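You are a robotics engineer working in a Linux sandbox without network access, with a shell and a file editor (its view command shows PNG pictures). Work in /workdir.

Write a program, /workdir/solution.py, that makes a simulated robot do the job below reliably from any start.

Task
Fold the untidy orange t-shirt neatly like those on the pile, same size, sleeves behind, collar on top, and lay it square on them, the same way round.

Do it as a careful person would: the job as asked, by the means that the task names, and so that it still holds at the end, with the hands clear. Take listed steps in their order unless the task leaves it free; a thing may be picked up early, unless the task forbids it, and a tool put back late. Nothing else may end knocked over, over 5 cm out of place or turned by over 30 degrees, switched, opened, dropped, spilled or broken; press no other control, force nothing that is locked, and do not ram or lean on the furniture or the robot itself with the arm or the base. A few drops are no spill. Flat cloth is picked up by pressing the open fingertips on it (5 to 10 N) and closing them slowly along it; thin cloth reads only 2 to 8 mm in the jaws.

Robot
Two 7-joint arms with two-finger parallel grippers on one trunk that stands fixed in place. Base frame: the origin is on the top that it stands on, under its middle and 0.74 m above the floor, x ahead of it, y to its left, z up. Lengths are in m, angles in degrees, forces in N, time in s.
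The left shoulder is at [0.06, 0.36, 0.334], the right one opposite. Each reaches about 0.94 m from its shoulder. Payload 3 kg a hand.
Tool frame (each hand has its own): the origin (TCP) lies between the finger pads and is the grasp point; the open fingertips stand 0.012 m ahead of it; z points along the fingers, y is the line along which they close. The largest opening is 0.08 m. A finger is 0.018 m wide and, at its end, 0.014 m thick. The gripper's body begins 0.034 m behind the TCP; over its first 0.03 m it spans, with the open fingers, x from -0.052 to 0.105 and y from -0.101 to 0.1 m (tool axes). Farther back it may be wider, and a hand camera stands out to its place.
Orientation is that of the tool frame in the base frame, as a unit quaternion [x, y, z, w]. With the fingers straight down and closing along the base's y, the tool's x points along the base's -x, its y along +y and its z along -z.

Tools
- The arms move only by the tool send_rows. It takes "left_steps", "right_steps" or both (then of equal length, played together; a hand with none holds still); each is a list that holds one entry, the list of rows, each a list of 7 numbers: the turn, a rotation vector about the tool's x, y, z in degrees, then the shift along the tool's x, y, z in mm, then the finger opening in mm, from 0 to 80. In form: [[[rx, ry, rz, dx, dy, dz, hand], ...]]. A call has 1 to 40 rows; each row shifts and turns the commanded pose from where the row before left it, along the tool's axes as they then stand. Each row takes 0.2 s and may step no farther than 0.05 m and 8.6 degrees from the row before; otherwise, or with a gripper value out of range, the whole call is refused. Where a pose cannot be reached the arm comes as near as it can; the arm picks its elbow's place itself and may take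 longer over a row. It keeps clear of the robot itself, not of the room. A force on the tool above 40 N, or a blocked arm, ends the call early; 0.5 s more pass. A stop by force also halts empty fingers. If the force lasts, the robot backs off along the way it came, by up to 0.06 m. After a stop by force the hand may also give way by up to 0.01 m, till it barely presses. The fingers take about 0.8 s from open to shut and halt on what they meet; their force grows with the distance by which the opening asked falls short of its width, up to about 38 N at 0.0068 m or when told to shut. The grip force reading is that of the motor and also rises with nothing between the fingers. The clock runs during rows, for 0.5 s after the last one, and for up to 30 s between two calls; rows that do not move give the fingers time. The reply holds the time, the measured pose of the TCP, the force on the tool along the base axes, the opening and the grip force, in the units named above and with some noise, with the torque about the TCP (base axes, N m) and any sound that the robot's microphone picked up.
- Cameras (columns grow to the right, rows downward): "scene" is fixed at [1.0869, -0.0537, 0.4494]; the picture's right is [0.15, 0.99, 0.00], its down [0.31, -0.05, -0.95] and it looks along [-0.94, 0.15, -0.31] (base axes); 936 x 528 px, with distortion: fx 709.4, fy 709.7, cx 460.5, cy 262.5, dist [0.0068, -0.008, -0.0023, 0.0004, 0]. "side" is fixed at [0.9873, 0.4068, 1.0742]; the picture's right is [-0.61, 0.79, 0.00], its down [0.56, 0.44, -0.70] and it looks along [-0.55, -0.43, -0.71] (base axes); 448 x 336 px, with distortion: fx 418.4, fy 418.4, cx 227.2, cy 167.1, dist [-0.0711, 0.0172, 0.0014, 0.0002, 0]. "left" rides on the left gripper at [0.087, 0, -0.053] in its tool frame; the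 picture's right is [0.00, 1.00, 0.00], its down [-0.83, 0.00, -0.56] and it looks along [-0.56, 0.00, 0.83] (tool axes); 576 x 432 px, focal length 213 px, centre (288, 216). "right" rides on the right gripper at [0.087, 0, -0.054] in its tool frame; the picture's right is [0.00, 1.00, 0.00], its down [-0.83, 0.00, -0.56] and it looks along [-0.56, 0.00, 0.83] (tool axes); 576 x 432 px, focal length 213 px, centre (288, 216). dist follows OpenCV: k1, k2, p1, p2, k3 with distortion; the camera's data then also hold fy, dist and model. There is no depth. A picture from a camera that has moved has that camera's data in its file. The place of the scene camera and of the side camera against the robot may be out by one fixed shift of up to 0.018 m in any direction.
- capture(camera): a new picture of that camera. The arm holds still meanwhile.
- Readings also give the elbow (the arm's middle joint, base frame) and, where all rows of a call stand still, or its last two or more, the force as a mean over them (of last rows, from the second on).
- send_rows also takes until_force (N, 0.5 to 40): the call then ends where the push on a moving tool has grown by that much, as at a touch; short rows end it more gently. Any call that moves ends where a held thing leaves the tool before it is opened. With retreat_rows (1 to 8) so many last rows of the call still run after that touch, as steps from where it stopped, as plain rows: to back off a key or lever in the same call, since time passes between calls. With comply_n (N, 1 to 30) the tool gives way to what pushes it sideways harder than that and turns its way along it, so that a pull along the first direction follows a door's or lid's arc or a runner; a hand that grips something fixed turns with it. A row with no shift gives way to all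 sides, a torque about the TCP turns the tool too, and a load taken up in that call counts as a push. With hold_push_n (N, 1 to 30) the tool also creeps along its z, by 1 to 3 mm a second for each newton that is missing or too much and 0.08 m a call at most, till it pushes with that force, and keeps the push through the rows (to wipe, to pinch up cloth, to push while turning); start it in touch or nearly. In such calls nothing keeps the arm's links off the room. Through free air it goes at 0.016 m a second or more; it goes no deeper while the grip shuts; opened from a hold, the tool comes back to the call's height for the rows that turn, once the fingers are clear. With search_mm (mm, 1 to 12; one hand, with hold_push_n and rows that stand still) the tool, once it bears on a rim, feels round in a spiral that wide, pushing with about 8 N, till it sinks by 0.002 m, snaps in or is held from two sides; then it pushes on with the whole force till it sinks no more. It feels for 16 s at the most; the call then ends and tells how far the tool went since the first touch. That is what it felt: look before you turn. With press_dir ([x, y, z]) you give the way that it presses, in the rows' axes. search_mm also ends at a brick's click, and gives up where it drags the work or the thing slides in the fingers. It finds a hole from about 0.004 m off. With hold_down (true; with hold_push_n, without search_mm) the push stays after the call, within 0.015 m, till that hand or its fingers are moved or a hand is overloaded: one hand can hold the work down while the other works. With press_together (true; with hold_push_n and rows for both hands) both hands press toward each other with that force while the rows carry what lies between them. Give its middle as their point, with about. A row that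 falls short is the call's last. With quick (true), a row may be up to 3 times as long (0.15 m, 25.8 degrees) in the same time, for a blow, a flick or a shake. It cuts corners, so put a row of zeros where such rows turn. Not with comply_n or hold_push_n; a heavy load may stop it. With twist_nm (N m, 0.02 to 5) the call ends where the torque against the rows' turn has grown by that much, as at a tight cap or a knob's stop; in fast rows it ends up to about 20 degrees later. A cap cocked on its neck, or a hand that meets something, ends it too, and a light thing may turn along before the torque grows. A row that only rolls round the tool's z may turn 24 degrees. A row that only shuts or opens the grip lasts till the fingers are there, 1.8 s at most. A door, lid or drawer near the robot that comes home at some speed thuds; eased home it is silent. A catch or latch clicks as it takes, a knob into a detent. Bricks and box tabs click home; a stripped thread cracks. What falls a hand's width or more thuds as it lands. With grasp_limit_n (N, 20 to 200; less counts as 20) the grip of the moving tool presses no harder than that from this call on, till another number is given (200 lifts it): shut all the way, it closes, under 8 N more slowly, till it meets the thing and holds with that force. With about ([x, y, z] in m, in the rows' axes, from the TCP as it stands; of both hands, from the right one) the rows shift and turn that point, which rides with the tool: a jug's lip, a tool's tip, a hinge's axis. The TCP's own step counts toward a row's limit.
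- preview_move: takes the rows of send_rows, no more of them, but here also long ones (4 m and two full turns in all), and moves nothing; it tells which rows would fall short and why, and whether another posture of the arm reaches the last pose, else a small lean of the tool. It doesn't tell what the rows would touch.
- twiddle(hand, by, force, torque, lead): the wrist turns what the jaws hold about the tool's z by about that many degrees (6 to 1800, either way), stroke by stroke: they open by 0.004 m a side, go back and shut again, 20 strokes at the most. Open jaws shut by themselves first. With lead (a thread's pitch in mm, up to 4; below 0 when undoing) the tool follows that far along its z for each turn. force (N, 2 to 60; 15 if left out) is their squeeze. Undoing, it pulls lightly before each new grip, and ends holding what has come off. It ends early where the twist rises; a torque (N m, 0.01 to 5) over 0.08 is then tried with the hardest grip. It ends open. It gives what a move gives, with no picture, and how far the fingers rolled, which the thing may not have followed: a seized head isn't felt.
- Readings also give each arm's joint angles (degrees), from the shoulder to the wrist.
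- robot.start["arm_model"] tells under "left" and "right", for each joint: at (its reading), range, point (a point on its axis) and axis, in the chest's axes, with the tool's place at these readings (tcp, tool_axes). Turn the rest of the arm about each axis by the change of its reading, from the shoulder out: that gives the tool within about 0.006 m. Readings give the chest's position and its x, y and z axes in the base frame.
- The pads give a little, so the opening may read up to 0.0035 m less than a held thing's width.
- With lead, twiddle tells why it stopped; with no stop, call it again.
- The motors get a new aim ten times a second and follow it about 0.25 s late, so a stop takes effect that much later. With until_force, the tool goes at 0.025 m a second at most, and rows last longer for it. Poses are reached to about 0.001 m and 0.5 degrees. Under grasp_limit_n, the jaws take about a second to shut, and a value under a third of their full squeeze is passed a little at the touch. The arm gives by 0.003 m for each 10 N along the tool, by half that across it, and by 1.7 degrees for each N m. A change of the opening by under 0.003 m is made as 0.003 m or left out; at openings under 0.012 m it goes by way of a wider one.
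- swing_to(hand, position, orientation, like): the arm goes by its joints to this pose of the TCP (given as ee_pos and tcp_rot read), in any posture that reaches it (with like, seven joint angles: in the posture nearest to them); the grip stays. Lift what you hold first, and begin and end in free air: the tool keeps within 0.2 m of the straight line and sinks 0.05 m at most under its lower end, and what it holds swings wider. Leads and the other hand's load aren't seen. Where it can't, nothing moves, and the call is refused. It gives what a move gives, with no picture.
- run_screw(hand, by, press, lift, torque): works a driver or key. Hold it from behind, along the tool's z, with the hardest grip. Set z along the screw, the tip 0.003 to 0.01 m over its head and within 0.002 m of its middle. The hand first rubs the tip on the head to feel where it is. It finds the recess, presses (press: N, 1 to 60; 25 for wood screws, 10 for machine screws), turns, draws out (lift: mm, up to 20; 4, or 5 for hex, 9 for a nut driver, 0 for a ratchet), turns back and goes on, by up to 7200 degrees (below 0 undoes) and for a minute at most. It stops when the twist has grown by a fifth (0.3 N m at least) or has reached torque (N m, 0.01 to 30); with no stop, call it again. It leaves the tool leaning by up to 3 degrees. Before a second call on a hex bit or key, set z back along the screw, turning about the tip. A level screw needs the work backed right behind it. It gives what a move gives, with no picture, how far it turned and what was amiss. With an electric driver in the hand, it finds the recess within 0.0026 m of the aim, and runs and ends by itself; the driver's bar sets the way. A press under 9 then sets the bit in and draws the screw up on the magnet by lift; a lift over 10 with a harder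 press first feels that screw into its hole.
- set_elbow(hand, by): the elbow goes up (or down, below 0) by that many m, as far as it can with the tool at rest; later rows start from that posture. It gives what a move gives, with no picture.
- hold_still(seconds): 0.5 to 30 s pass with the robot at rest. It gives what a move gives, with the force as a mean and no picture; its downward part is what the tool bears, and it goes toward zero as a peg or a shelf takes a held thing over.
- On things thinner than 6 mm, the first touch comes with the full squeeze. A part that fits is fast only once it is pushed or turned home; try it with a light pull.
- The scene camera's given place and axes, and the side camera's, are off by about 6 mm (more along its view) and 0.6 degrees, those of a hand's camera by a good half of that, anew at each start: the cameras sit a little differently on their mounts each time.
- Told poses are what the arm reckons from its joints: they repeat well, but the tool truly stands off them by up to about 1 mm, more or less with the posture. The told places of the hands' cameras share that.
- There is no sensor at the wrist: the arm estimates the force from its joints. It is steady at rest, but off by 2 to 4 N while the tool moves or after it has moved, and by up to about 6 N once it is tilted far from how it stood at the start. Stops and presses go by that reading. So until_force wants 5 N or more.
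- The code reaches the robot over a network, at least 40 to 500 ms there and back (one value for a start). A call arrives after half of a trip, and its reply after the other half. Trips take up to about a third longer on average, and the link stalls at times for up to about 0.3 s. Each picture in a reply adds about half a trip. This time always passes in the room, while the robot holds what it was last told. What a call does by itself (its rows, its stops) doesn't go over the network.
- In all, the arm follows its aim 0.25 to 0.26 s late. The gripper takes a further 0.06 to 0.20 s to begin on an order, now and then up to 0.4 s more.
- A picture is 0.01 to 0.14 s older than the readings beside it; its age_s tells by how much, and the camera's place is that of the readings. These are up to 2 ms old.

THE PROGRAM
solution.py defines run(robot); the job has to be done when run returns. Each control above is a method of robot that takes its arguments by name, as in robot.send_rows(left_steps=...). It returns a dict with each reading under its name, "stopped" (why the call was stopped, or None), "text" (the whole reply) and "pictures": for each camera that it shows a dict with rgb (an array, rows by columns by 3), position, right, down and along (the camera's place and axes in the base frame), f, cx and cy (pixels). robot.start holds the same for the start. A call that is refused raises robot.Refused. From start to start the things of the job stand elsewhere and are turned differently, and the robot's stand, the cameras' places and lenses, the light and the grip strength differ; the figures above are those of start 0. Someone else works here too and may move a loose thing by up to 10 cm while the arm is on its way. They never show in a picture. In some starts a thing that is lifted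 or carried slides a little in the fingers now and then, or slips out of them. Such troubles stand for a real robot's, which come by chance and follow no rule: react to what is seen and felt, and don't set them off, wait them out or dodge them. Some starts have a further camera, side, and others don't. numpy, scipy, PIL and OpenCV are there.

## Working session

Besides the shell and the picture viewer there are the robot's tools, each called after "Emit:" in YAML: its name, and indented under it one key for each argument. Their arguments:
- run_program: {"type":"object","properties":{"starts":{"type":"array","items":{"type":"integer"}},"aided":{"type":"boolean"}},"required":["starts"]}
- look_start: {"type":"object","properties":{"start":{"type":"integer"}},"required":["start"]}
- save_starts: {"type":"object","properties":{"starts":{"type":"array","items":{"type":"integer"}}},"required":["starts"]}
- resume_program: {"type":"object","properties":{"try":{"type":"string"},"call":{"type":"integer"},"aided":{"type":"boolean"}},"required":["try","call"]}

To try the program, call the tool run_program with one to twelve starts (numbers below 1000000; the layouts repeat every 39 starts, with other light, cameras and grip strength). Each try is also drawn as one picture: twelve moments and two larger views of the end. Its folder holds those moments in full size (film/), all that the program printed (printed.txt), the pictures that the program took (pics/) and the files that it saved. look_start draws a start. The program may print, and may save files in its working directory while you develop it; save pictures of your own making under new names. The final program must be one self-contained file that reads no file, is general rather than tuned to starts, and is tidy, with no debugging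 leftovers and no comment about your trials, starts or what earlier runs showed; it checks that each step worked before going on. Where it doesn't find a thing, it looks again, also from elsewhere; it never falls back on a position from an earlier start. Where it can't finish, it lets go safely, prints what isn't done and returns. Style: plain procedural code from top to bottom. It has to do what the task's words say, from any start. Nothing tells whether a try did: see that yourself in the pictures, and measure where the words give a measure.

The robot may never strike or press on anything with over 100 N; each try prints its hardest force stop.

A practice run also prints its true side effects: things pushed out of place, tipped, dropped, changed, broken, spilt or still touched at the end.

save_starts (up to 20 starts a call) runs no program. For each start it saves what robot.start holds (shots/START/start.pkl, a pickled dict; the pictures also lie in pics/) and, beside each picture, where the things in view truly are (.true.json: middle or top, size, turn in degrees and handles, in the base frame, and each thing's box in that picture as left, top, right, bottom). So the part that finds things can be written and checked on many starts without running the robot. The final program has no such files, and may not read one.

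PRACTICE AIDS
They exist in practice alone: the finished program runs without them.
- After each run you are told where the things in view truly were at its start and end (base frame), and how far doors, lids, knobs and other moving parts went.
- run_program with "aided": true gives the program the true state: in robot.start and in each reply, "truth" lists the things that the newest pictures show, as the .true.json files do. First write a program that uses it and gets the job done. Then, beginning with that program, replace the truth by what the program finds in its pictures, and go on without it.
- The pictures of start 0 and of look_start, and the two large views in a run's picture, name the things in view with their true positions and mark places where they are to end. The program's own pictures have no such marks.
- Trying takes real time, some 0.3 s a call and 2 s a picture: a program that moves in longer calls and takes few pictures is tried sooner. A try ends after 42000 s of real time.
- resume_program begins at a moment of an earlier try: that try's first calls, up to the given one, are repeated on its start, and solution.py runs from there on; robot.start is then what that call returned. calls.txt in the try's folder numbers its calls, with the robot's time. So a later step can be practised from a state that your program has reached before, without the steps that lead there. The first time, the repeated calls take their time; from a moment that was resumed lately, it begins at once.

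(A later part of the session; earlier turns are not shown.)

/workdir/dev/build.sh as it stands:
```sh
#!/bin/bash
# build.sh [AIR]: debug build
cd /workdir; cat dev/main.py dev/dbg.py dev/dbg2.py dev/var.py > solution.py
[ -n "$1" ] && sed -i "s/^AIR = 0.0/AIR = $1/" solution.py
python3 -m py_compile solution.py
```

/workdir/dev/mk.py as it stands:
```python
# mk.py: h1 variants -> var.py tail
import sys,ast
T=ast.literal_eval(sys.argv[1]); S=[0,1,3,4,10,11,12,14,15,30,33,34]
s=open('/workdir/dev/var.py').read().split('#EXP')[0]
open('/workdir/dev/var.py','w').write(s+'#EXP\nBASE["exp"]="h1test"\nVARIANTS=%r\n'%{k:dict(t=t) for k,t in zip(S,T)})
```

Emit:
run_program:
  starts: [0,1,3,4,10,11,12,14,15,30,33,34]
  aided: true

```text
start 0: the program ran to its end; ended at 16 s after 12 calls; force stops 0; side effects: gift tee is still touched; picture: runs/017_start0/film.png
truly, at the start (base frame, m): orange t-shirt middle [0.304, -0.005, 0.006], its own corners (two of the hem, then the upper outer ends) [[0.279, -0.062, 0.013], [0.243, 0.258, 0.013], [0.282, -0.024, 0.017], [0.384, -0.023, 0.021]], the middle of its top edge [0.242, -0.182, 0.002], 60% lying open; folded orange t-shirt middle [0.323, 0.432, 0.052], turned 90.0 degrees; folded orange t-shirt middle [0.31, 0.433, 0.031], turned 91.0 degrees; folded orange t-shirt middle [0.319, 0.43, 0.01], turned 89.0 degrees
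truly, at the end (base frame, m): orange t-shirt middle [0.306, -0.005, 0.016], its own corners (two of the hem, then the upper outer ends) [[0.347, -0.015, 0.141], [0.199, 0.202, 0.013], [0.288, -0.022, 0.011], [0.381, -0.024, 0.017]], the middle of its top edge [0.239, -0.179, 0.002], 57% lying open; folded orange t-shirt middle [0.323, 0.432, 0.052], turned 90.0 degrees; folded orange t-shirt middle [0.31, 0.433, 0.031], turned 91.0 degrees; folded orange t-shirt middle [0.319, 0.43, 0.01], turned 89.0 degrees

start 1: the program ran to its end; ended at 12 s after 12 calls; force stops 0; side effects: gift tee is still touched; picture: runs/017_start1/film.png
truly, at the start (base frame, m): orange t-shirt middle [0.314, -0.012, 0.006], its own corners (two of the hem, then the upper outer ends) [[0.293, -0.071, 0.013], [0.231, 0.245, 0.013], [0.293, -0.032, 0.017], [0.395, -0.023, 0.021]], the middle of its top edge [0.266, -0.193, 0.002], 60% lying open; folded orange t-shirt middle [0.323, 0.432, 0.052], turned 90.0 degrees; folded orange t-shirt middle [0.31, 0.433, 0.031], turned 91.0 degrees; folded orange t-shirt middle [0.319, 0.43, 0.01], turned 89.0 degrees
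truly, at the end (base frame, m): orange t-shirt middle [0.318, -0.011, 0.014], its own corners (two of the hem, then the upper outer ends) [[0.361, -0.016, 0.147], [0.198, 0.204, 0.012], [0.3, -0.029, 0.012], [0.402, -0.046, 0.043]], the middle of its top edge [0.267, -0.191, 0.002], 58% lying open; folded orange t-shirt middle [0.323, 0.432, 0.052], turned 90.0 degrees; folded orange t-shirt middle [0.31, 0.433, 0.031], turned 91.0 degrees; folded orange t-shirt middle [0.319, 0.43, 0.01], turned 89.0 degrees

start 3: the program ran to its end; ended at 12 s after 12 calls; force stops 0; side effects: gift tee is still touched; picture: runs/017_start3/film.png
truly, at the start (base frame, m): orange t-shirt middle [0.251, -0.003, 0.006], its own corners (two of the hem, then the upper outer ends) [[0.229, -0.061, 0.013], [0.176, 0.256, 0.013], [0.23, -0.023, 0.017], [0.333, -0.016, 0.021]], the middle of its top edge [0.199, -0.183, 0.002], 60% lying open; folded orange t-shirt middle [0.323, 0.432, 0.052], turned 90.0 degrees; folded orange t-shirt middle [0.31, 0.433, 0.031], turned 91.0 degrees; folded orange t-shirt middle [0.319, 0.43, 0.01], turned 89.0 degrees
truly, at the end (base frame, m): orange t-shirt middle [0.257, 0.0, 0.013], its own corners (two of the hem, then the upper outer ends) [[0.299, -0.009, 0.144], [0.145, 0.214, 0.012], [0.235, -0.02, 0.012], [0.337, -0.029, 0.037]], the middle of its top edge [0.2, -0.18, 0.002], 59% lying open; folded orange t-shirt middle [0.323, 0.432, 0.052], turned 90.0 degrees; folded orange t-shirt middle [0.31, 0.433, 0.031], turned 91.0 degrees; folded orange t-shirt middle [0.319, 0.43, 0.01], turned 89.0 degrees; folding chart middle [-0.11, 0.1, 0.098], turned 90.0 degrees

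start 4: the program ran to its end; ended at 15 s after 12 calls; force stops 0; side effects: gift tee is still touched; picture: runs/017_start4/film.png
truly, at the start (base frame, m): orange t-shirt middle [0.321, -0.04, 0.006], its own corners (two of the hem, then the upper outer ends) [[0.3, -0.099, 0.013], [0.237, 0.217, 0.013], [0.3, -0.061, 0.017], [0.402, -0.051, 0.021]], the middle of its top edge [0.274, -0.222, 0.002], 60% lying open; folded orange t-shirt middle [0.323, 0.432, 0.052], turned 90.0 degrees; folded orange t-shirt middle [0.31, 0.433, 0.031], turned 91.0 degrees; folded orange t-shirt middle [0.319, 0.43, 0.01], turned 89.0 degrees
truly, at the end (base frame, m): orange t-shirt middle [0.32, -0.04, 0.015], its own corners (two of the hem, then the upper outer ends) [[0.36, -0.048, 0.14], [0.21, 0.171, 0.013], [0.301, -0.061, 0.011], [0.396, -0.052, 0.017]], the middle of its top edge [0.268, -0.221, 0.002], 58% lying open; folded orange t-shirt middle [0.323, 0.432, 0.052], turned 90.0 degrees; folded orange t-shirt middle [0.31, 0.433, 0.031], turned 91.0 degrees; folded orange t-shirt middle [0.319, 0.43, 0.01], turned 89.0 degrees

start 10: the program ran to its end; ended at 16 s after 12 calls; force stops 0; side effects: gift tee is still touched; picture: runs/017_start10/film.png
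truly, at the start (base frame, m): orange t-shirt middle [0.331, -0.025, 0.006], its own corners (two of the hem, then the upper outer ends) [[0.305, -0.082, 0.013], [0.272, 0.238, 0.013], [0.309, -0.043, 0.017], [0.411, -0.043, 0.021]], the middle of its top edge [0.268, -0.201, 0.002], 60% lying open; folded orange t-shirt middle [0.323, 0.432, 0.052], turned 90.0 degrees; folded orange t-shirt middle [0.31, 0.433, 0.031], turned 91.0 degrees; folded orange t-shirt middle [0.319, 0.43, 0.01], turned 89.0 degrees
truly, at the end (base frame, m): orange t-shirt middle [0.335, -0.024, 0.014], its own corners (two of the hem, then the upper outer ends) [[0.358, -0.021, 0.147], [0.25, 0.212, 0.012], [0.311, -0.043, 0.012], [0.412, -0.043, 0.017]], the middle of its top edge [0.268, -0.2, 0.002], 59% lying open; folded orange t-shirt middle [0.323, 0.432, 0.052], turned 90.0 degrees; folded orange t-shirt middle [0.31, 0.433, 0.031], turned 91.0 degrees; folded orange t-shirt middle [0.319, 0.43, 0.01], turned 89.0 degrees

start 11: the program ran to its end; ended at 12 s after 12 calls; force stops 0; side effects: gift tee is still touched; picture: runs/017_start11/film.png
truly, at the start (base frame, m): orange t-shirt middle [0.312, -0.024, 0.006], its own corners (two of the hem, then the upper outer ends) [[0.28, -0.078, 0.013], [0.28, 0.244, 0.013], [0.288, -0.04, 0.017], [0.39, -0.051, 0.021]], the middle of its top edge [0.23, -0.193, 0.002], 60% lying open; folded orange t-shirt middle [0.323, 0.432, 0.052], turned 90.0 degrees; folded orange t-shirt middle [0.31, 0.433, 0.031], turned 91.0 degrees; folded orange t-shirt middle [0.319, 0.43, 0.01], turned 89.0 degrees
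truly, at the end (base frame, m): orange t-shirt middle [0.315, -0.021, 0.013], its own corners (two of the hem, then the upper outer ends) [[0.342, -0.022, 0.146], [0.256, 0.22, 0.012], [0.29, -0.037, 0.012], [0.39, -0.049, 0.017]], the middle of its top edge [0.229, -0.188, 0.002], 59% lying open; folded orange t-shirt middle [0.323, 0.432, 0.052], turned 90.0 degrees; folded orange t-shirt middle [0.31, 0.433, 0.031], turned 91.0 degrees; folded orange t-shirt middle [0.319, 0.43, 0.01], turned 89.0 degrees

start 12: the program ran to its end; ended at 17 s after 12 calls; force stops 0; side effects: gift tee is still touched; picture: runs/017_start12/film.png
truly, at the start (base frame, m): orange t-shirt middle [0.293, -0.032, 0.006], its own corners (two of the hem, then the upper outer ends) [[0.268, -0.089, 0.013], [0.231, 0.231, 0.013], [0.271, -0.051, 0.017], [0.374, -0.049, 0.021]], the middle of its top edge [0.232, -0.209, 0.002], 61% lying open; folded orange t-shirt middle [0.323, 0.432, 0.052], turned 90.0 degrees; folded orange t-shirt middle [0.31, 0.433, 0.031], turned 91.0 degrees; folded orange t-shirt middle [0.319, 0.43, 0.01], turned 89.0 degrees
truly, at the end (base frame, m): orange t-shirt middle [0.297, -0.028, 0.014], its own corners (two of the hem, then the upper outer ends) [[0.322, -0.027, 0.143], [0.208, 0.203, 0.012], [0.273, -0.047, 0.012], [0.374, -0.047, 0.017]], the middle of its top edge [0.23, -0.204, 0.002], 59% lying open; folded orange t-shirt middle [0.323, 0.432, 0.052], turned 90.0 degrees; folded orange t-shirt middle [0.31, 0.433, 0.031], turned 91.0 degrees; folded orange t-shirt middle [0.319, 0.43, 0.01], turned 89.0 degrees

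start 14: the program ran to its end; ended at 14 s after 12 calls; force stops 0; side effects: gift tee is still touched; picture: runs/017_start14/film.png
truly, at the start (base frame, m): orange t-shirt middle [0.312, -0.024, 0.006], its own corners (two of the hem, then the upper outer ends) [[0.279, -0.076, 0.013], [0.291, 0.245, 0.013], [0.288, -0.039, 0.017], [0.389, -0.053, 0.021]], the middle of its top edge [0.225, -0.189, 0.002], 60% lying open; folded orange t-shirt middle [0.323, 0.432, 0.052], turned 90.0 degrees; folded orange t-shirt middle [0.31, 0.433, 0.031], turned 91.0 degrees; folded orange t-shirt middle [0.319, 0.43, 0.01], turned 89.0 degrees
truly, at the end (base frame, m): orange t-shirt middle [0.317, -0.024, 0.014], its own corners (two of the hem, then the upper outer ends) [[0.341, -0.024, 0.147], [0.267, 0.22, 0.012], [0.29, -0.04, 0.012], [0.391, -0.054, 0.017]], the middle of its top edge [0.225, -0.189, 0.002], 59% lying open; folded orange t-shirt middle [0.323, 0.432, 0.052], turned 90.0 degrees; folded orange t-shirt middle [0.31, 0.433, 0.031], turned 91.0 degrees; folded orange t-shirt middle [0.319, 0.43, 0.01], turned 89.0 degrees

start 15: the program ran to its end; ended at 18 s after 12 calls; force stops 0; side effects: gift tee is still touched; picture: runs/017_start15/film.png
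truly, at the start (base frame, m): orange t-shirt middle [0.281, -0.043, 0.006], its own corners (two of the hem, then the upper outer ends) [[0.267, -0.103, 0.013], [0.174, 0.205, 0.013], [0.263, -0.065, 0.017], [0.363, -0.046, 0.021]], the middle of its top edge [0.252, -0.228, 0.002], 60% lying open; folded orange t-shirt middle [0.323, 0.432, 0.052], turned 90.0 degrees; folded orange t-shirt middle [0.31, 0.433, 0.031], turned 91.0 degrees; folded orange t-shirt middle [0.319, 0.43, 0.01], turned 89.0 degrees
truly, at the end (base frame, m): orange t-shirt middle [0.287, -0.05, 0.015], its own corners (two of the hem, then the upper outer ends) [[0.309, -0.039, 0.148], [0.147, 0.143, 0.012], [0.269, -0.076, 0.009], [0.366, -0.053, 0.017]], the middle of its top edge [0.254, -0.234, 0.002], 58% lying open; folded orange t-shirt middle [0.323, 0.432, 0.052], turned 90.0 degrees; folded orange t-shirt middle [0.31, 0.433, 0.031], turned 91.0 degrees; folded orange t-shirt middle [0.319, 0.43, 0.01], turned 89.0 degrees

start 30: the program ran to its end; ended at 12 s after 12 calls; force stops 0; side effects: gift tee is still touched; picture: runs/017_start30/film.png
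truly, at the start (base frame, m): orange t-shirt middle [0.326, 0.023, 0.006], its own corners (two of the hem, then the upper outer ends) [[0.301, -0.034, 0.013], [0.265, 0.286, 0.013], [0.304, 0.004, 0.017], [0.406, 0.005, 0.021]], the middle of its top edge [0.264, -0.154, 0.002], 60% lying open; folded orange t-shirt middle [0.323, 0.432, 0.052], turned 90.0 degrees; folded orange t-shirt middle [0.31, 0.433, 0.031], turned 91.0 degrees; folded orange t-shirt middle [0.319, 0.43, 0.01], turned 89.0 degrees
truly, at the end (base frame, m): orange t-shirt middle [0.33, 0.015, 0.015], its own corners (two of the hem, then the upper outer ends) [[0.356, 0.022, 0.15], [0.22, 0.219, 0.011], [0.308, -0.007, 0.009], [0.407, -0.001, 0.017]], the middle of its top edge [0.266, -0.16, 0.002], 58% lying open; folded orange t-shirt middle [0.323, 0.432, 0.052], turned 90.0 degrees; folded orange t-shirt middle [0.31, 0.433, 0.031], turned 91.0 degrees; folded orange t-shirt middle [0.319, 0.43, 0.01], turned 89.0 degrees

start 33: the program ran to its end; ended at 14 s after 12 calls; force stops 0; side effects: gift tee is still touched; picture: runs/017_start33/film.png
truly, at the start (base frame, m): orange t-shirt middle [0.307, 0.033, 0.006], its own corners (two of the hem, then the upper outer ends) [[0.281, -0.023, 0.013], [0.248, 0.297, 0.013], [0.285, 0.015, 0.017], [0.387, 0.015, 0.021]], the middle of its top edge [0.243, -0.143, 0.002], 60% lying open; folded orange t-shirt middle [0.323, 0.432, 0.052], turned 90.0 degrees; folded orange t-shirt middle [0.31, 0.433, 0.031], turned 91.0 degrees; folded orange t-shirt middle [0.319, 0.43, 0.01], turned 89.0 degrees
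truly, at the end (base frame, m): orange t-shirt middle [0.311, 0.033, 0.014], its own corners (two of the hem, then the upper outer ends) [[0.335, 0.033, 0.147], [0.215, 0.252, 0.013], [0.286, 0.012, 0.009], [0.388, 0.015, 0.017]], the middle of its top edge [0.243, -0.143, 0.002], 59% lying open; folded orange t-shirt middle [0.323, 0.432, 0.052], turned 90.0 degrees; folded orange t-shirt middle [0.31, 0.433, 0.031], turned 91.0 degrees; folded orange t-shirt middle [0.319, 0.43, 0.01], turned 89.0 degrees

start 34: the program ran to its end; ended at 13 s after 12 calls; force stops 0; side effects: gift tee is still touched; picture: runs/017_start34/film.png
truly, at the start (base frame, m): orange t-shirt middle [0.28, -0.05, 0.006], its own corners (two of the hem, then the upper outer ends) [[0.253, -0.105, 0.013], [0.228, 0.215, 0.013], [0.257, -0.067, 0.017], [0.36, -0.07, 0.021]], the middle of its top edge [0.212, -0.224, 0.002], 60% lying open; folded orange t-shirt middle [0.323, 0.432, 0.052], turned 90.0 degrees; folded orange t-shirt middle [0.31, 0.433, 0.031], turned 91.0 degrees; folded orange t-shirt middle [0.319, 0.43, 0.01], turned 89.0 degrees
truly, at the end (base frame, m): orange t-shirt middle [0.282, -0.05, 0.013], its own corners (two of the hem, then the upper outer ends) [[0.319, -0.043, 0.142], [0.216, 0.201, 0.01], [0.258, -0.068, 0.013], [0.36, -0.072, 0.017]], the middle of its top edge [0.209, -0.223, 0.002], 59% lying open; folded orange t-shirt middle [0.323, 0.432, 0.052], turned 90.0 degrees; folded orange t-shirt middle [0.31, 0.433, 0.031], turned 91.0 degrees; folded orange t-shirt middle [0.319, 0.43, 0.01], turned 89.0 degrees
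```

```bash
cd /workdir; for k in 0 1 3 4 10 11 12 14 15 30 33 34; do echo -n "$k "; grep -E '^(result|CRASH|NOT)' runs/017_start$k/log.txt; done; python3 dev/s.py 016 3,16,18 'done_left' 3 500 0.10 0.50 0.2 0.62 0.075; cp v/a.png v/b.png;  python3 dev/s.py 016 3,16,18 'inner_left' 3 500; python3 -c "
import cv2,numpy as np
a,b=cv2.imread('/workdir/v/a.png'),cv2.imread('/workdir/v/b.png'); cv2.imwrite('/workdir/v/b.png',np.vstack([b[:,:1500],a[:,:1500]]))"; for k in 3 16 18; do grep -E '^(flat|half|strip|packet|final|PINCH|preview)' runs/016_start$k/log.txt | cut -c1-200; grep truth runs/016_start$k/log.txt | tail -3|cut -c1-250; done
```

```text
0 result (0, 15, 14, 34, 2, 0, 0) F 7.9 w 0.0058 0.0035 0.0035 N 38.0 corner [-15.0, -1.0, -9.0] neck moved 4 sleeve z 0.011 0.017
1 result (0, 11, 17, 24, 3, 1, 0) F 4.2 w 0.0026 0.0026 0.0026 N 10.7 corner [-10.0, -1.0, -4.0] neck moved 2 sleeve z 0.012 0.043
3 result (0, 11, 17, 24, 6, 1, 0) F 1.9 w 0.0024 0.0024 0.0024 N 28.0 corner [-11.0, -0.0, -6.0] neck moved 3 sleeve z 0.012 0.037
4 result (0, 11, 10, 26, 4, 0, 0) F 5.7 w 0.0047 0.0047 0.0047 N 5.9 corner [-11.0, -1.0, -10.0] neck moved 6 sleeve z 0.011 0.017
10 result (90, 16, 14, 28, 3, 1, 0) F 3.5 w 0.0029 0.0027 0.0027 N 2.9 corner [-0.0, -15.0, -5.0] neck moved 1 sleeve z 0.012 0.017
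11 result (90, 16, 14, 28, 5, 1, 0) F 2.1 w 0.0022 0.0022 0.0022 N 13.5 corner [-0.0, -12.0, -5.0] neck moved 5 sleeve z 0.012 0.017
12 result (90, 16, 14, 28, 7, 1, 0) F 1.3 w 0.002 0.002 0.002 N 23.4 corner [-0.0, -14.0, -8.0] neck moved 5 sleeve z 0.012 0.017
14 result (90, 16, 14, 28, 3, 1, 4) F 2.4 w 0.0021 0.0021 0.0021 N 35.9 corner [-1.0, -14.0, -3.0] neck moved 0 sleeve z 0.012 0.017
15 result (90, 10, 14, 28, 3, 0, 0) F 6.5 w 0.0027 0.0027 0.0027 N 11.8 corner [-0.0, -15.0, -3.0] neck moved 6 sleeve z 0.009 0.017
30 result (90, 10, 14, 28, 5, 0, 0) F 2.3 w 0.0024 0.0024 0.0024 N 40.3 corner [0.0, -13.0, -1.0] neck moved 6 sleeve z 0.009 0.017
33 result (90, 10, 14, 28, 7, 0, 0) F 2.6 w 0.0021 0.0021 0.0021 N 35.0 corner [1.0, -15.0, -4.0] neck moved 0 sleeve z 0.009 0.017
34 result (60, 14, 14, 30, 5, 1, 0) F 2.4 w 0.002 0.002 0.002 N 34.9 corner [2.0, -4.0, -8.0] neck moved 3 sleeve z 0.013 0.017
3
3
flat [0.117, -0.0075] 0.0 w 0.313 l 0.436 False [0.354, 0.2095] [0.301, 0.2255]
flat [0.1168, -0.0067] -1.25 w 0.3163 l 0.4283 False [0.3267, 0.2523] [0.3135, 0.2606]
half [0.118, 0.0195] 0.0 0.8285 w 0.247 rough 0.0012
strip [0.1093, -0.0116] -0.75 w 0.1682 l 0.436 out 0.0046 [[-85, 87], [-85, 84], [-85, 85], [-84, 84], [-82, 83], [-81, 83], [-81, 81], [-80, 80], [-76, 80]]
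preview left hand would fall short: row 8 (row 8: the arm would meet the robot's body; short by 0.003 m and 0.0 degrees; no clear posture reaches the last pose from here; it does with the tool turned 
packet [0.3262, -0.0158] -1.25 w 0.1685 l 0.2189 out 0.0097 [[-83, 82], [-84, 85], [-84, 84], [-81, 90]]
final 0.0757 s -0.0031 0.0019 t -0.0091 0.0022 mark [0.07, -0.01]
    truth {'centre': [0.419, -0.016, 0.014], 'top_z': 0.049, 'own_corners': [[0.547, -0.06, 0.004], [0.532, 0.018, 0.005], [0.424, -0.079, 0.019], [0.423, 0.034, 0.017]], 'lies_open': 0.25, 'neck': [0.52, -0.014, 0.002]}
    truth {'centre': [0.2, 0.436, 0.219], 'top_z': 0.316, 'own_corners': [[0.219, 0.373, 0.093], [0.208, 0.485, 0.105], [0.199, 0.382, 0.187], [0.192, 0.497, 0.209]], 'lies_open': 0.1, 'neck': [0.187, 0.441, 0.113]}
    truth {'centre': [0.333, 0.437, 0.076], 'top_z': 0.097, 'own_corners': [[0.218, 0.368, 0.07], [0.224, 0.483, 0.068], [0.306, 0.382, 0.071], [0.316, 0.498, 0.086]], 'lies_open': 0.26, 'neck': [0.223, 0.444, 0.067]}
flat [0.1021, -0.0063] 1.0 w 0.31 l 0.409 False [0.3534, 0.2059] [0.3291, 0.2366]
flat [0.1016, -0.0059] 1.0 w 0.3141 l 0.4036 False [0.3311, 0.2489] [0.312, 0.2605]
half [0.0996, 0.0243] 1.0 2.4304 w 0.2457 rough 0.0029
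strip [0.0909, -0.0099] 2.25 w 0.1697 l 0.4193 out 0.0021 [[-83, 82], [-85, 84], [-85, 86], [-85, 86], [-85, 85], [-85, 85], [-85, 84], [-85, 82]]
packet [0.3148, -0.0059] 3.0 w 0.1768 l 0.2145 out 0.0015 [[-89, 88], [-89, 89], [-87, 84], [-83, 84]]
PINCH FAILED
packet [0.3128, -0.005] 1.25 w 0.1764 l 0.214 out 0.0017 [[-89, 87], [-88, 89], [-87, 86], [-83, 85]]
final 0.0775 s -0.0184 -0.01 t -0.0098 -0.0025 mark [0.0475, -0.0082]
    truth {'centre': [0.407, 0.0, 0.01], 'top_z': 0.033, 'own_corners': [[0.507, -0.032, -0.035], [0.513, 0.025, -0.025], [0.407, -0.054, 0.011], [0.407, 0.039, 0.02]], 'lies_open': 0.25, 'neck': [0.495, 0.007, -0.019]}
    truth {'centre': [0.144, 0.489, 0.243], 'top_z': 0.323, 'own_corners': [[0.153, 0.463, 0.121], [0.152, 0.531, 0.124], [0.137, 0.434, 0.242], [0.144, 0.529, 0.244]], 'lies_open': 0.09, 'neck': [0.126, 0.507, 0.14]}
    truth {'centre': [0.305, 0.487, 0.075], 'top_z': 0.095, 'own_corners': [[0.193, 0.454, 0.071], [0.193, 0.53, 0.069], [0.303, 0.43, 0.079], [0.299, 0.525, 0.074]], 'lies_open': 0.26, 'neck': [0.194, 0.504, 0.07]}
flat [0.1105, -0.0027] -10.75 w 0.3135 l 0.436 False [0.3593, 0.1906] [0.3028, 0.2302]
flat [0.1105, -0.0022] -11.25 w 0.3159 l 0.429 False [0.3154, 0.2552] [0.32, 0.2545]
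half [0.1148, 0.0217] -9.25 -8.5665 w 0.2461 rough 0.0026
strip [0.1053, -0.0072] -9.75 w 0.168 l 0.4357 out 0.0048 [[-87, 85], [-88, 85], [-85, 84], [-84, 84], [-83, 83], [-84, 84], [-83, 83], [-82, 84], [-78, 81]]
preview right hand would fall short: row 8 (row 8: the arm would meet the robot's body; short by 0.003 m and 0.0 degrees; no clear posture reaches the last pose from here; it does with the tool turned
packet [0.3255, -0.0425] -10.0 w 0.1687 l 0.2206 out 0.0013 [[-85, 84], [-84, 85], [-84, 83], [-83, 83]]
final 0.0759 s -0.0055 -0.0038 t -0.0115 0.0069 mark [0.0574, 0.007]
    truth {'centre': [0.414, -0.059, 0.012], 'top_z': 0.037, 'own_corners': [[0.54, -0.111, 0.01], [0.535, -0.062, -0.001], [0.419, -0.121, 0.016], [0.415, 0.006, 0.014]], 'lies_open': 0.25, 'neck': [0.506, -0.087, 0.002]}
    truth {'centre': [0.19, 0.334, 0.228], 'top_z': 0.32, 'own_corners': [[0.19, 0.301, 0.096], [0.191, 0.385, 0.108], [0.185, 0.282, 0.192], [0.187, 0.392, 0.227]], 'lies_open': 0.08, 'neck': [0.169, 0.311, 0.129]}
    truth {'centre': [0.34, 0.333, 0.074], 'top_z': 0.097, 'own_corners': [[0.217, 0.295, 0.072], [0.226, 0.384, 0.073], [0.308, 0.278, 0.072], [0.334, 0.391, 0.076]], 'lies_open': 0.27, 'neck': [0.238, 0.307, 0.074]}
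```

View /workdir/v/b.png

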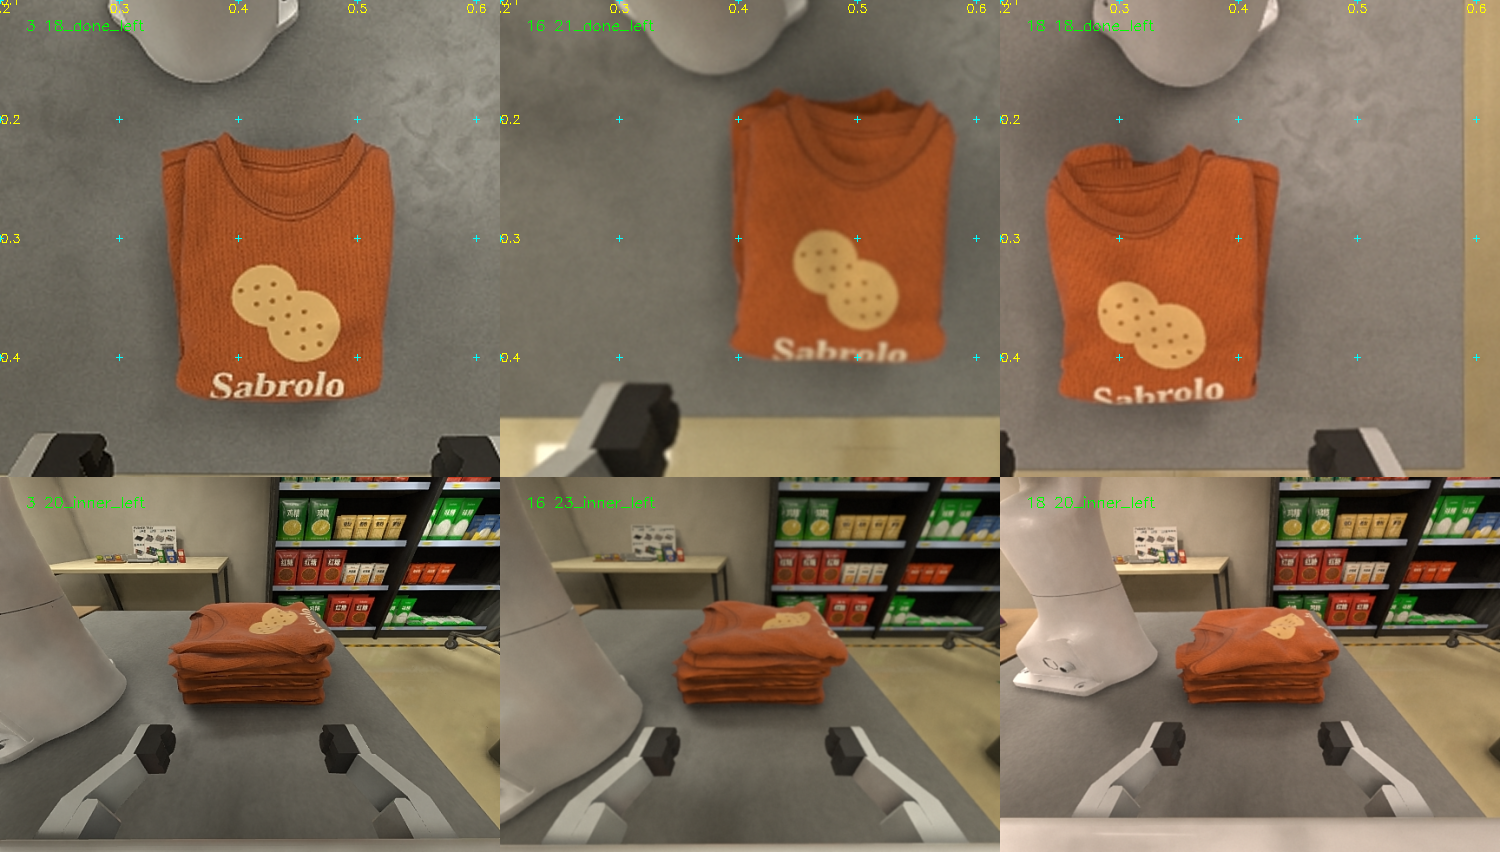

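```bash
cd /workdir; python3 dev/mk.py '[(0,14.5,13.5,26,4.5,1,0),(0,7.5,20.5,26,4.5,1,0),(0,14.5,20.5,26,4.5,1,0),(0,7.5,13.5,26,4.5,1,0),(30,16.5,13.5,27,4.5,1,0),(30,9.5,20.5,27,4.5,1,0),(30,16.5,20.5,27,4.5,1,0),(30,9.5,13.5,27,4.5,1,0),(50,18.5,12.5,28,4.5,1,0),(50,11.5,19.5,28,4.5,1,0),(50,18.5,19.5,28,4.5,1,0),(50,11.5,12.5,28,4.5,1,0)]'; dev/build.sh; python3 dev/s.py 016 3,16,18 '(flat_left|folded|packet|pile_left)' 6 330 0.05 0.6 -0.3 0.3 0.006
```

```text
20
```

Emit:
run_program:
  starts: [0,1,3,4,10,11,12,14,15,30,33,34]
  aided: true

```text
start 0: the program ran to its end; ended at 12 s after 12 calls; force stops 0; side effects: gift tee is still touched; picture: runs/018_start0/film.png
truly, at the start (base frame, m): orange t-shirt middle [0.304, -0.005, 0.006], its own corners (two of the hem, then the upper outer ends) [[0.279, -0.062, 0.013], [0.243, 0.258, 0.013], [0.282, -0.024, 0.017], [0.384, -0.023, 0.021]], the middle of its top edge [0.242, -0.182, 0.002], 60% lying open; folded orange t-shirt middle [0.323, 0.432, 0.052], turned 90.0 degrees; folded orange t-shirt middle [0.31, 0.433, 0.031], turned 91.0 degrees; folded orange t-shirt middle [0.319, 0.43, 0.01], turned 89.0 degrees
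truly, at the end (base frame, m): orange t-shirt middle [0.331, 0.001, 0.028], its own corners (two of the hem, then the upper outer ends) [[0.348, -0.013, 0.147], [0.203, 0.204, 0.013], [0.342, 0.016, 0.157], [0.386, -0.022, 0.017]], the middle of its top edge [0.284, -0.167, 0.02], 44% lying open; folded orange t-shirt middle [0.323, 0.432, 0.052], turned 90.0 degrees; folded orange t-shirt middle [0.31, 0.433, 0.031], turned 91.0 degrees; folded orange t-shirt middle [0.319, 0.43, 0.01], turned 89.0 degrees

start 1: the program ran to its end; ended at 12 s after 12 calls; force stops 0; side effects: gift tee is still touched; picture: runs/018_start1/film.png
truly, at the start (base frame, m): orange t-shirt middle [0.314, -0.012, 0.006], its own corners (two of the hem, then the upper outer ends) [[0.293, -0.071, 0.013], [0.231, 0.245, 0.013], [0.293, -0.032, 0.017], [0.395, -0.023, 0.021]], the middle of its top edge [0.266, -0.193, 0.002], 60% lying open; folded orange t-shirt middle [0.323, 0.432, 0.052], turned 90.0 degrees; folded orange t-shirt middle [0.31, 0.433, 0.031], turned 91.0 degrees; folded orange t-shirt middle [0.319, 0.43, 0.01], turned 89.0 degrees
truly, at the end (base frame, m): orange t-shirt middle [0.318, -0.011, 0.014], its own corners (two of the hem, then the upper outer ends) [[0.363, -0.014, 0.147], [0.199, 0.197, 0.012], [0.299, -0.032, 0.011], [0.395, -0.023, 0.017]], the middle of its top edge [0.266, -0.193, 0.002], 59% lying open; folded orange t-shirt middle [0.323, 0.432, 0.052], turned 90.0 degrees; folded orange t-shirt middle [0.31, 0.433, 0.031], turned 91.0 degrees; folded orange t-shirt middle [0.319, 0.43, 0.01], turned 89.0 degrees

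start 3: the program ran to its end; ended at 12 s after 12 calls; force stops 0; side effects: gift tee is still touched; picture: runs/018_start3/film.png
truly, at the start (base frame, m): orange t-shirt middle [0.251, -0.003, 0.006], its own corners (two of the hem, then the upper outer ends) [[0.229, -0.061, 0.013], [0.176, 0.256, 0.013], [0.23, -0.023, 0.017], [0.333, -0.016, 0.021]], the middle of its top edge [0.199, -0.183, 0.002], 60% lying open; folded orange t-shirt middle [0.323, 0.432, 0.052], turned 90.0 degrees; folded orange t-shirt middle [0.31, 0.433, 0.031], turned 91.0 degrees; folded orange t-shirt middle [0.319, 0.43, 0.01], turned 89.0 degrees
truly, at the end (base frame, m): orange t-shirt middle [0.254, -0.002, 0.015], its own corners (two of the hem, then the upper outer ends) [[0.302, -0.005, 0.147], [0.138, 0.206, 0.012], [0.235, -0.021, 0.011], [0.331, -0.016, 0.017]], the middle of its top edge [0.197, -0.182, 0.002], 58% lying open; folded orange t-shirt middle [0.323, 0.432, 0.052], turned 90.0 degrees; folded orange t-shirt middle [0.31, 0.433, 0.031], turned 91.0 degrees; folded orange t-shirt middle [0.319, 0.43, 0.01], turned 89.0 degrees; folding chart middle [-0.11, 0.1, 0.098], turned 90.0 degrees

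start 4: the program ran to its end; ended at 12 s after 12 calls; force stops 0; side effects: gift tee is still touched; picture: runs/018_start4/film.png
truly, at the start (base frame, m): orange t-shirt middle [0.321, -0.04, 0.006], its own corners (two of the hem, then the upper outer ends) [[0.3, -0.099, 0.013], [0.237, 0.217, 0.013], [0.3, -0.061, 0.017], [0.402, -0.051, 0.021]], the middle of its top edge [0.274, -0.222, 0.002], 60% lying open; folded orange t-shirt middle [0.323, 0.432, 0.052], turned 90.0 degrees; folded orange t-shirt middle [0.31, 0.433, 0.031], turned 91.0 degrees; folded orange t-shirt middle [0.319, 0.43, 0.01], turned 89.0 degrees
truly, at the end (base frame, m): orange t-shirt middle [0.324, -0.039, 0.013], its own corners (two of the hem, then the upper outer ends) [[0.366, -0.045, 0.147], [0.207, 0.179, 0.012], [0.304, -0.059, 0.012], [0.402, -0.05, 0.017]], the middle of its top edge [0.272, -0.22, 0.002], 58% lying open; folded orange t-shirt middle [0.323, 0.432, 0.052], turned 90.0 degrees; folded orange t-shirt middle [0.31, 0.433, 0.031], turned 91.0 degrees; folded orange t-shirt middle [0.319, 0.43, 0.01], turned 89.0 degrees

start 10: the program ran to its end; ended at 14 s after 12 calls; force stops 0; side effects: gift tee is still touched; picture: runs/018_start10/film.png
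truly, at the start (base frame, m): orange t-shirt middle [0.331, -0.025, 0.006], its own corners (two of the hem, then the upper outer ends) [[0.305, -0.082, 0.013], [0.272, 0.238, 0.013], [0.309, -0.043, 0.017], [0.411, -0.043, 0.021]], the middle of its top edge [0.268, -0.201, 0.002], 60% lying open; folded orange t-shirt middle [0.323, 0.432, 0.052], turned 90.0 degrees; folded orange t-shirt middle [0.31, 0.433, 0.031], turned 91.0 degrees; folded orange t-shirt middle [0.319, 0.43, 0.01], turned 89.0 degrees
truly, at the end (base frame, m): orange t-shirt middle [0.334, -0.024, 0.013], its own corners (two of the hem, then the upper outer ends) [[0.377, -0.023, 0.143], [0.256, 0.223, 0.011], [0.311, -0.043, 0.012], [0.411, -0.043, 0.017]], the middle of its top edge [0.268, -0.2, 0.002], 59% lying open; folded orange t-shirt middle [0.323, 0.432, 0.052], turned 90.0 degrees; folded orange t-shirt middle [0.31, 0.433, 0.031], turned 91.0 degrees; folded orange t-shirt middle [0.319, 0.43, 0.01], turned 89.0 degrees

start 11: the program ran to its end; ended at 11 s after 12 calls; force stops 0; side effects: gift tee is still touched; picture: runs/018_start11/film.png
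truly, at the start (base frame, m): orange t-shirt middle [0.312, -0.024, 0.006], its own corners (two of the hem, then the upper outer ends) [[0.28, -0.078, 0.013], [0.28, 0.244, 0.013], [0.288, -0.04, 0.017], [0.39, -0.051, 0.021]], the middle of its top edge [0.23, -0.193, 0.002], 60% lying open; folded orange t-shirt middle [0.323, 0.432, 0.052], turned 90.0 degrees; folded orange t-shirt middle [0.31, 0.433, 0.031], turned 91.0 degrees; folded orange t-shirt middle [0.319, 0.43, 0.01], turned 89.0 degrees
truly, at the end (base frame, m): orange t-shirt middle [0.314, -0.024, 0.013], its own corners (two of the hem, then the upper outer ends) [[0.361, -0.029, 0.148], [0.257, 0.224, 0.012], [0.289, -0.04, 0.012], [0.388, -0.051, 0.017]], the middle of its top edge [0.228, -0.192, 0.002], 59% lying open; folded orange t-shirt middle [0.323, 0.432, 0.052], turned 90.0 degrees; folded orange t-shirt middle [0.31, 0.433, 0.031], turned 91.0 degrees; folded orange t-shirt middle [0.319, 0.43, 0.01], turned 89.0 degrees

start 12: the program ran to its end; ended at 16 s after 12 calls; force stops 0; side effects: gift tee is still touched; picture: runs/018_start12/film.png
truly, at the start (base frame, m): orange t-shirt middle [0.293, -0.032, 0.006], its own corners (two of the hem, then the upper outer ends) [[0.268, -0.089, 0.013], [0.231, 0.231, 0.013], [0.271, -0.051, 0.017], [0.374, -0.049, 0.021]], the middle of its top edge [0.232, -0.209, 0.002], 61% lying open; folded orange t-shirt middle [0.323, 0.432, 0.052], turned 90.0 degrees; folded orange t-shirt middle [0.31, 0.433, 0.031], turned 91.0 degrees; folded orange t-shirt middle [0.319, 0.43, 0.01], turned 89.0 degrees
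truly, at the end (base frame, m): orange t-shirt middle [0.296, -0.031, 0.013], its own corners (two of the hem, then the upper outer ends) [[0.342, -0.025, 0.137], [0.218, 0.217, 0.01], [0.273, -0.051, 0.012], [0.373, -0.049, 0.017]], the middle of its top edge [0.231, -0.208, 0.002], 59% lying open; folded orange t-shirt middle [0.323, 0.432, 0.052], turned 90.0 degrees; folded orange t-shirt middle [0.31, 0.433, 0.031], turned 91.0 degrees; folded orange t-shirt middle [0.319, 0.43, 0.01], turned 89.0 degrees

start 14: the program ran to its end; ended at 13 s after 12 calls; force stops 0; side effects: gift tee is still touched; picture: runs/018_start14/film.png
truly, at the start (base frame, m): orange t-shirt middle [0.312, -0.024, 0.006], its own corners (two of the hem, then the upper outer ends) [[0.279, -0.076, 0.013], [0.291, 0.245, 0.013], [0.288, -0.039, 0.017], [0.389, -0.053, 0.021]], the middle of its top edge [0.225, -0.189, 0.002], 60% lying open; folded orange t-shirt middle [0.323, 0.432, 0.052], turned 90.0 degrees; folded orange t-shirt middle [0.31, 0.433, 0.031], turned 91.0 degrees; folded orange t-shirt middle [0.319, 0.43, 0.01], turned 89.0 degrees
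truly, at the end (base frame, m): orange t-shirt middle [0.313, -0.024, 0.013], its own corners (two of the hem, then the upper outer ends) [[0.355, -0.03, 0.143], [0.274, 0.232, 0.01], [0.289, -0.04, 0.012], [0.387, -0.053, 0.017]], the middle of its top edge [0.223, -0.189, 0.002], 59% lying open; folded orange t-shirt middle [0.323, 0.432, 0.052], turned 90.0 degrees; folded orange t-shirt middle [0.31, 0.433, 0.031], turned 91.0 degrees; folded orange t-shirt middle [0.319, 0.43, 0.01], turned 89.0 degrees

start 15: the program ran to its end; ended at 13 s after 12 calls; force stops 0; side effects: gift tee is still touched; picture: runs/018_start15/film.png
truly, at the start (base frame, m): orange t-shirt middle [0.281, -0.043, 0.006], its own corners (two of the hem, then the upper outer ends) [[0.267, -0.103, 0.013], [0.174, 0.205, 0.013], [0.263, -0.065, 0.017], [0.363, -0.046, 0.021]], the middle of its top edge [0.252, -0.228, 0.002], 60% lying open; folded orange t-shirt middle [0.323, 0.432, 0.052], turned 90.0 degrees; folded orange t-shirt middle [0.31, 0.433, 0.031], turned 91.0 degrees; folded orange t-shirt middle [0.319, 0.43, 0.01], turned 89.0 degrees
truly, at the end (base frame, m): orange t-shirt middle [0.283, -0.042, 0.013], its own corners (two of the hem, then the upper outer ends) [[0.32, -0.027, 0.146], [0.16, 0.18, 0.012], [0.263, -0.065, 0.013], [0.363, -0.046, 0.017]], the middle of its top edge [0.25, -0.228, 0.002], 59% lying open; folded orange t-shirt middle [0.323, 0.432, 0.052], turned 90.0 degrees; folded orange t-shirt middle [0.31, 0.433, 0.031], turned 91.0 degrees; folded orange t-shirt middle [0.319, 0.43, 0.01], turned 89.0 degrees

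start 30: the program ran to its end; ended at 12 s after 12 calls; force stops 0; side effects: gift tee is still touched; picture: runs/018_start30/film.png
truly, at the start (base frame, m): orange t-shirt middle [0.326, 0.023, 0.006], its own corners (two of the hem, then the upper outer ends) [[0.301, -0.034, 0.013], [0.265, 0.286, 0.013], [0.304, 0.004, 0.017], [0.406, 0.005, 0.021]], the middle of its top edge [0.264, -0.154, 0.002], 60% lying open; folded orange t-shirt middle [0.323, 0.432, 0.052], turned 90.0 degrees; folded orange t-shirt middle [0.31, 0.433, 0.031], turned 91.0 degrees; folded orange t-shirt middle [0.319, 0.43, 0.01], turned 89.0 degrees
truly, at the end (base frame, m): orange t-shirt middle [0.328, 0.024, 0.012], its own corners (two of the hem, then the upper outer ends) [[0.37, 0.028, 0.144], [0.26, 0.278, 0.011], [0.305, 0.005, 0.012], [0.407, 0.005, 0.017]], the middle of its top edge [0.263, -0.153, 0.002], 59% lying open; folded orange t-shirt middle [0.323, 0.432, 0.052], turned 90.0 degrees; folded orange t-shirt middle [0.31, 0.433, 0.031], turned 91.0 degrees; folded orange t-shirt middle [0.319, 0.43, 0.01], turned 89.0 degrees

start 33: the program ran to its end; ended at 14 s after 12 calls; force stops 0; side effects: gift tee is still touched; picture: runs/018_start33/film.png
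truly, at the start (base frame, m): orange t-shirt middle [0.307, 0.033, 0.006], its own corners (two of the hem, then the upper outer ends) [[0.281, -0.023, 0.013], [0.248, 0.297, 0.013], [0.285, 0.015, 0.017], [0.387, 0.015, 0.021]], the middle of its top edge [0.243, -0.143, 0.002], 60% lying open; folded orange t-shirt middle [0.323, 0.432, 0.052], turned 90.0 degrees; folded orange t-shirt middle [0.31, 0.433, 0.031], turned 91.0 degrees; folded orange t-shirt middle [0.319, 0.43, 0.01], turned 89.0 degrees
truly, at the end (base frame, m): orange t-shirt middle [0.31, 0.033, 0.014], its own corners (two of the hem, then the upper outer ends) [[0.352, 0.045, 0.136], [0.223, 0.266, 0.012], [0.286, 0.016, 0.012], [0.388, 0.015, 0.017]], the middle of its top edge [0.242, -0.141, 0.002], 59% lying open; folded orange t-shirt middle [0.323, 0.432, 0.052], turned 90.0 degrees; folded orange t-shirt middle [0.31, 0.433, 0.031], turned 91.0 degrees; folded orange t-shirt middle [0.319, 0.43, 0.01], turned 89.0 degrees

start 34: the program ran to its end; ended at 12 s after 12 calls; force stops 0; side effects: gift tee is still touched; picture: runs/018_start34/film.png
truly, at the start (base frame, m): orange t-shirt middle [0.28, -0.05, 0.006], its own corners (two of the hem, then the upper outer ends) [[0.253, -0.105, 0.013], [0.228, 0.215, 0.013], [0.257, -0.067, 0.017], [0.36, -0.07, 0.021]], the middle of its top edge [0.212, -0.224, 0.002], 60% lying open; folded orange t-shirt middle [0.323, 0.432, 0.052], turned 90.0 degrees; folded orange t-shirt middle [0.31, 0.433, 0.031], turned 91.0 degrees; folded orange t-shirt middle [0.319, 0.43, 0.01], turned 89.0 degrees
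truly, at the end (base frame, m): orange t-shirt middle [0.282, -0.049, 0.012], its own corners (two of the hem, then the upper outer ends) [[0.319, -0.048, 0.139], [0.217, 0.203, 0.011], [0.258, -0.067, 0.012], [0.36, -0.07, 0.017]], the middle of its top edge [0.21, -0.222, 0.002], 59% lying open; folded orange t-shirt middle [0.323, 0.432, 0.052], turned 90.0 degrees; folded orange t-shirt middle [0.31, 0.433, 0.031], turned 91.0 degrees; folded orange t-shirt middle [0.319, 0.43, 0.01], turned 89.0 degrees
```

```bash
cd /workdir; for k in 0 1 3 4 10 11 12 14 15 30 33 34; do echo -n "$k "; grep -E '^(result|CRASH|NOT)' runs/018_start$k/log.txt; done
```

```text
0 result (0, 14.5, 13.5, 26, 4.5, 1, 0) F 3.8 w 0.0029 0.0029 0.0029 N 38.4 corner [-14.0, 0.0, -3.0] neck moved 47 sleeve z 0.157 0.017
1 result (0, 7.5, 20.5, 26, 4.5, 1, 0) F 0.6 w 0.0022 0.0022 0.0022 N 36.8 corner [-4.0, -1.0, -4.0] neck moved 0 sleeve z 0.011 0.017
3 result (0, 14.5, 20.5, 26, 4.5, 1, 0) F 3.3 w 0.0028 0.0028 0.0028 N 27.9 corner [-11.0, 0.0, -4.0] neck moved 2 sleeve z 0.011 0.017
4 result (0, 7.5, 13.5, 26, 4.5, 1, 0) F 3.6 w 0.0023 0.0023 0.0023 N 21.2 corner [-8.0, 1.0, -3.0] neck moved 3 sleeve z 0.012 0.017
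10 result (30, 16.5, 13.5, 27, 4.5, 1, 0) F 4.5 w 0.0027 0.0027 0.0027 N 5.5 corner [-5.0, 3.0, -7.0] neck moved 1 sleeve z 0.012 0.017
11 result (30, 9.5, 20.5, 27, 4.5, 1, 0) F 2.8 w 0.0025 0.0025 0.0025 N 12.4 corner [-0.0, -0.0, -2.0] neck moved 2 sleeve z 0.012 0.017
12 result (30, 16.5, 20.5, 27, 4.5, 1, 0) F 5.0 w 0.0027 0.0027 0.0027 N 22.9 corner [-2.0, 1.0, -13.0] neck moved 1 sleeve z 0.012 0.017
14 result (30, 9.5, 13.5, 27, 4.5, 1, 0) F 0.4 w 0.0021 0.0021 0.0021 N 35.9 corner [-0.0, -0.0, -7.0] neck moved 2 sleeve z 0.012 0.017
15 result (50, 18.5, 12.5, 28, 4.5, 1, 0) F 2.7 w 0.0019 0.0019 0.0019 N 28.4 corner [-1.0, 0.0, -4.0] neck moved 2 sleeve z 0.013 0.017
30 result (50, 11.5, 19.5, 28, 4.5, 1, 0) F 3.0 w 0.0019 0.0019 0.0019 N 38.8 corner [3.0, -4.0, -6.0] neck moved 1 sleeve z 0.012 0.017
33 result (50, 18.5, 19.5, 28, 4.5, 1, 0) F 2.2 w 0.0021 0.0021 0.0021 N 34.9 corner [2.0, -2.0, -13.0] neck moved 2 sleeve z 0.012 0.017
34 result (50, 11.5, 12.5, 28, 4.5, 1, 0) F 3.5 w 0.0017 0.0017 0.0017 N 43.0 corner [-0.0, -1.0, -11.0] neck moved 3 sleeve z 0.012 0.017
```

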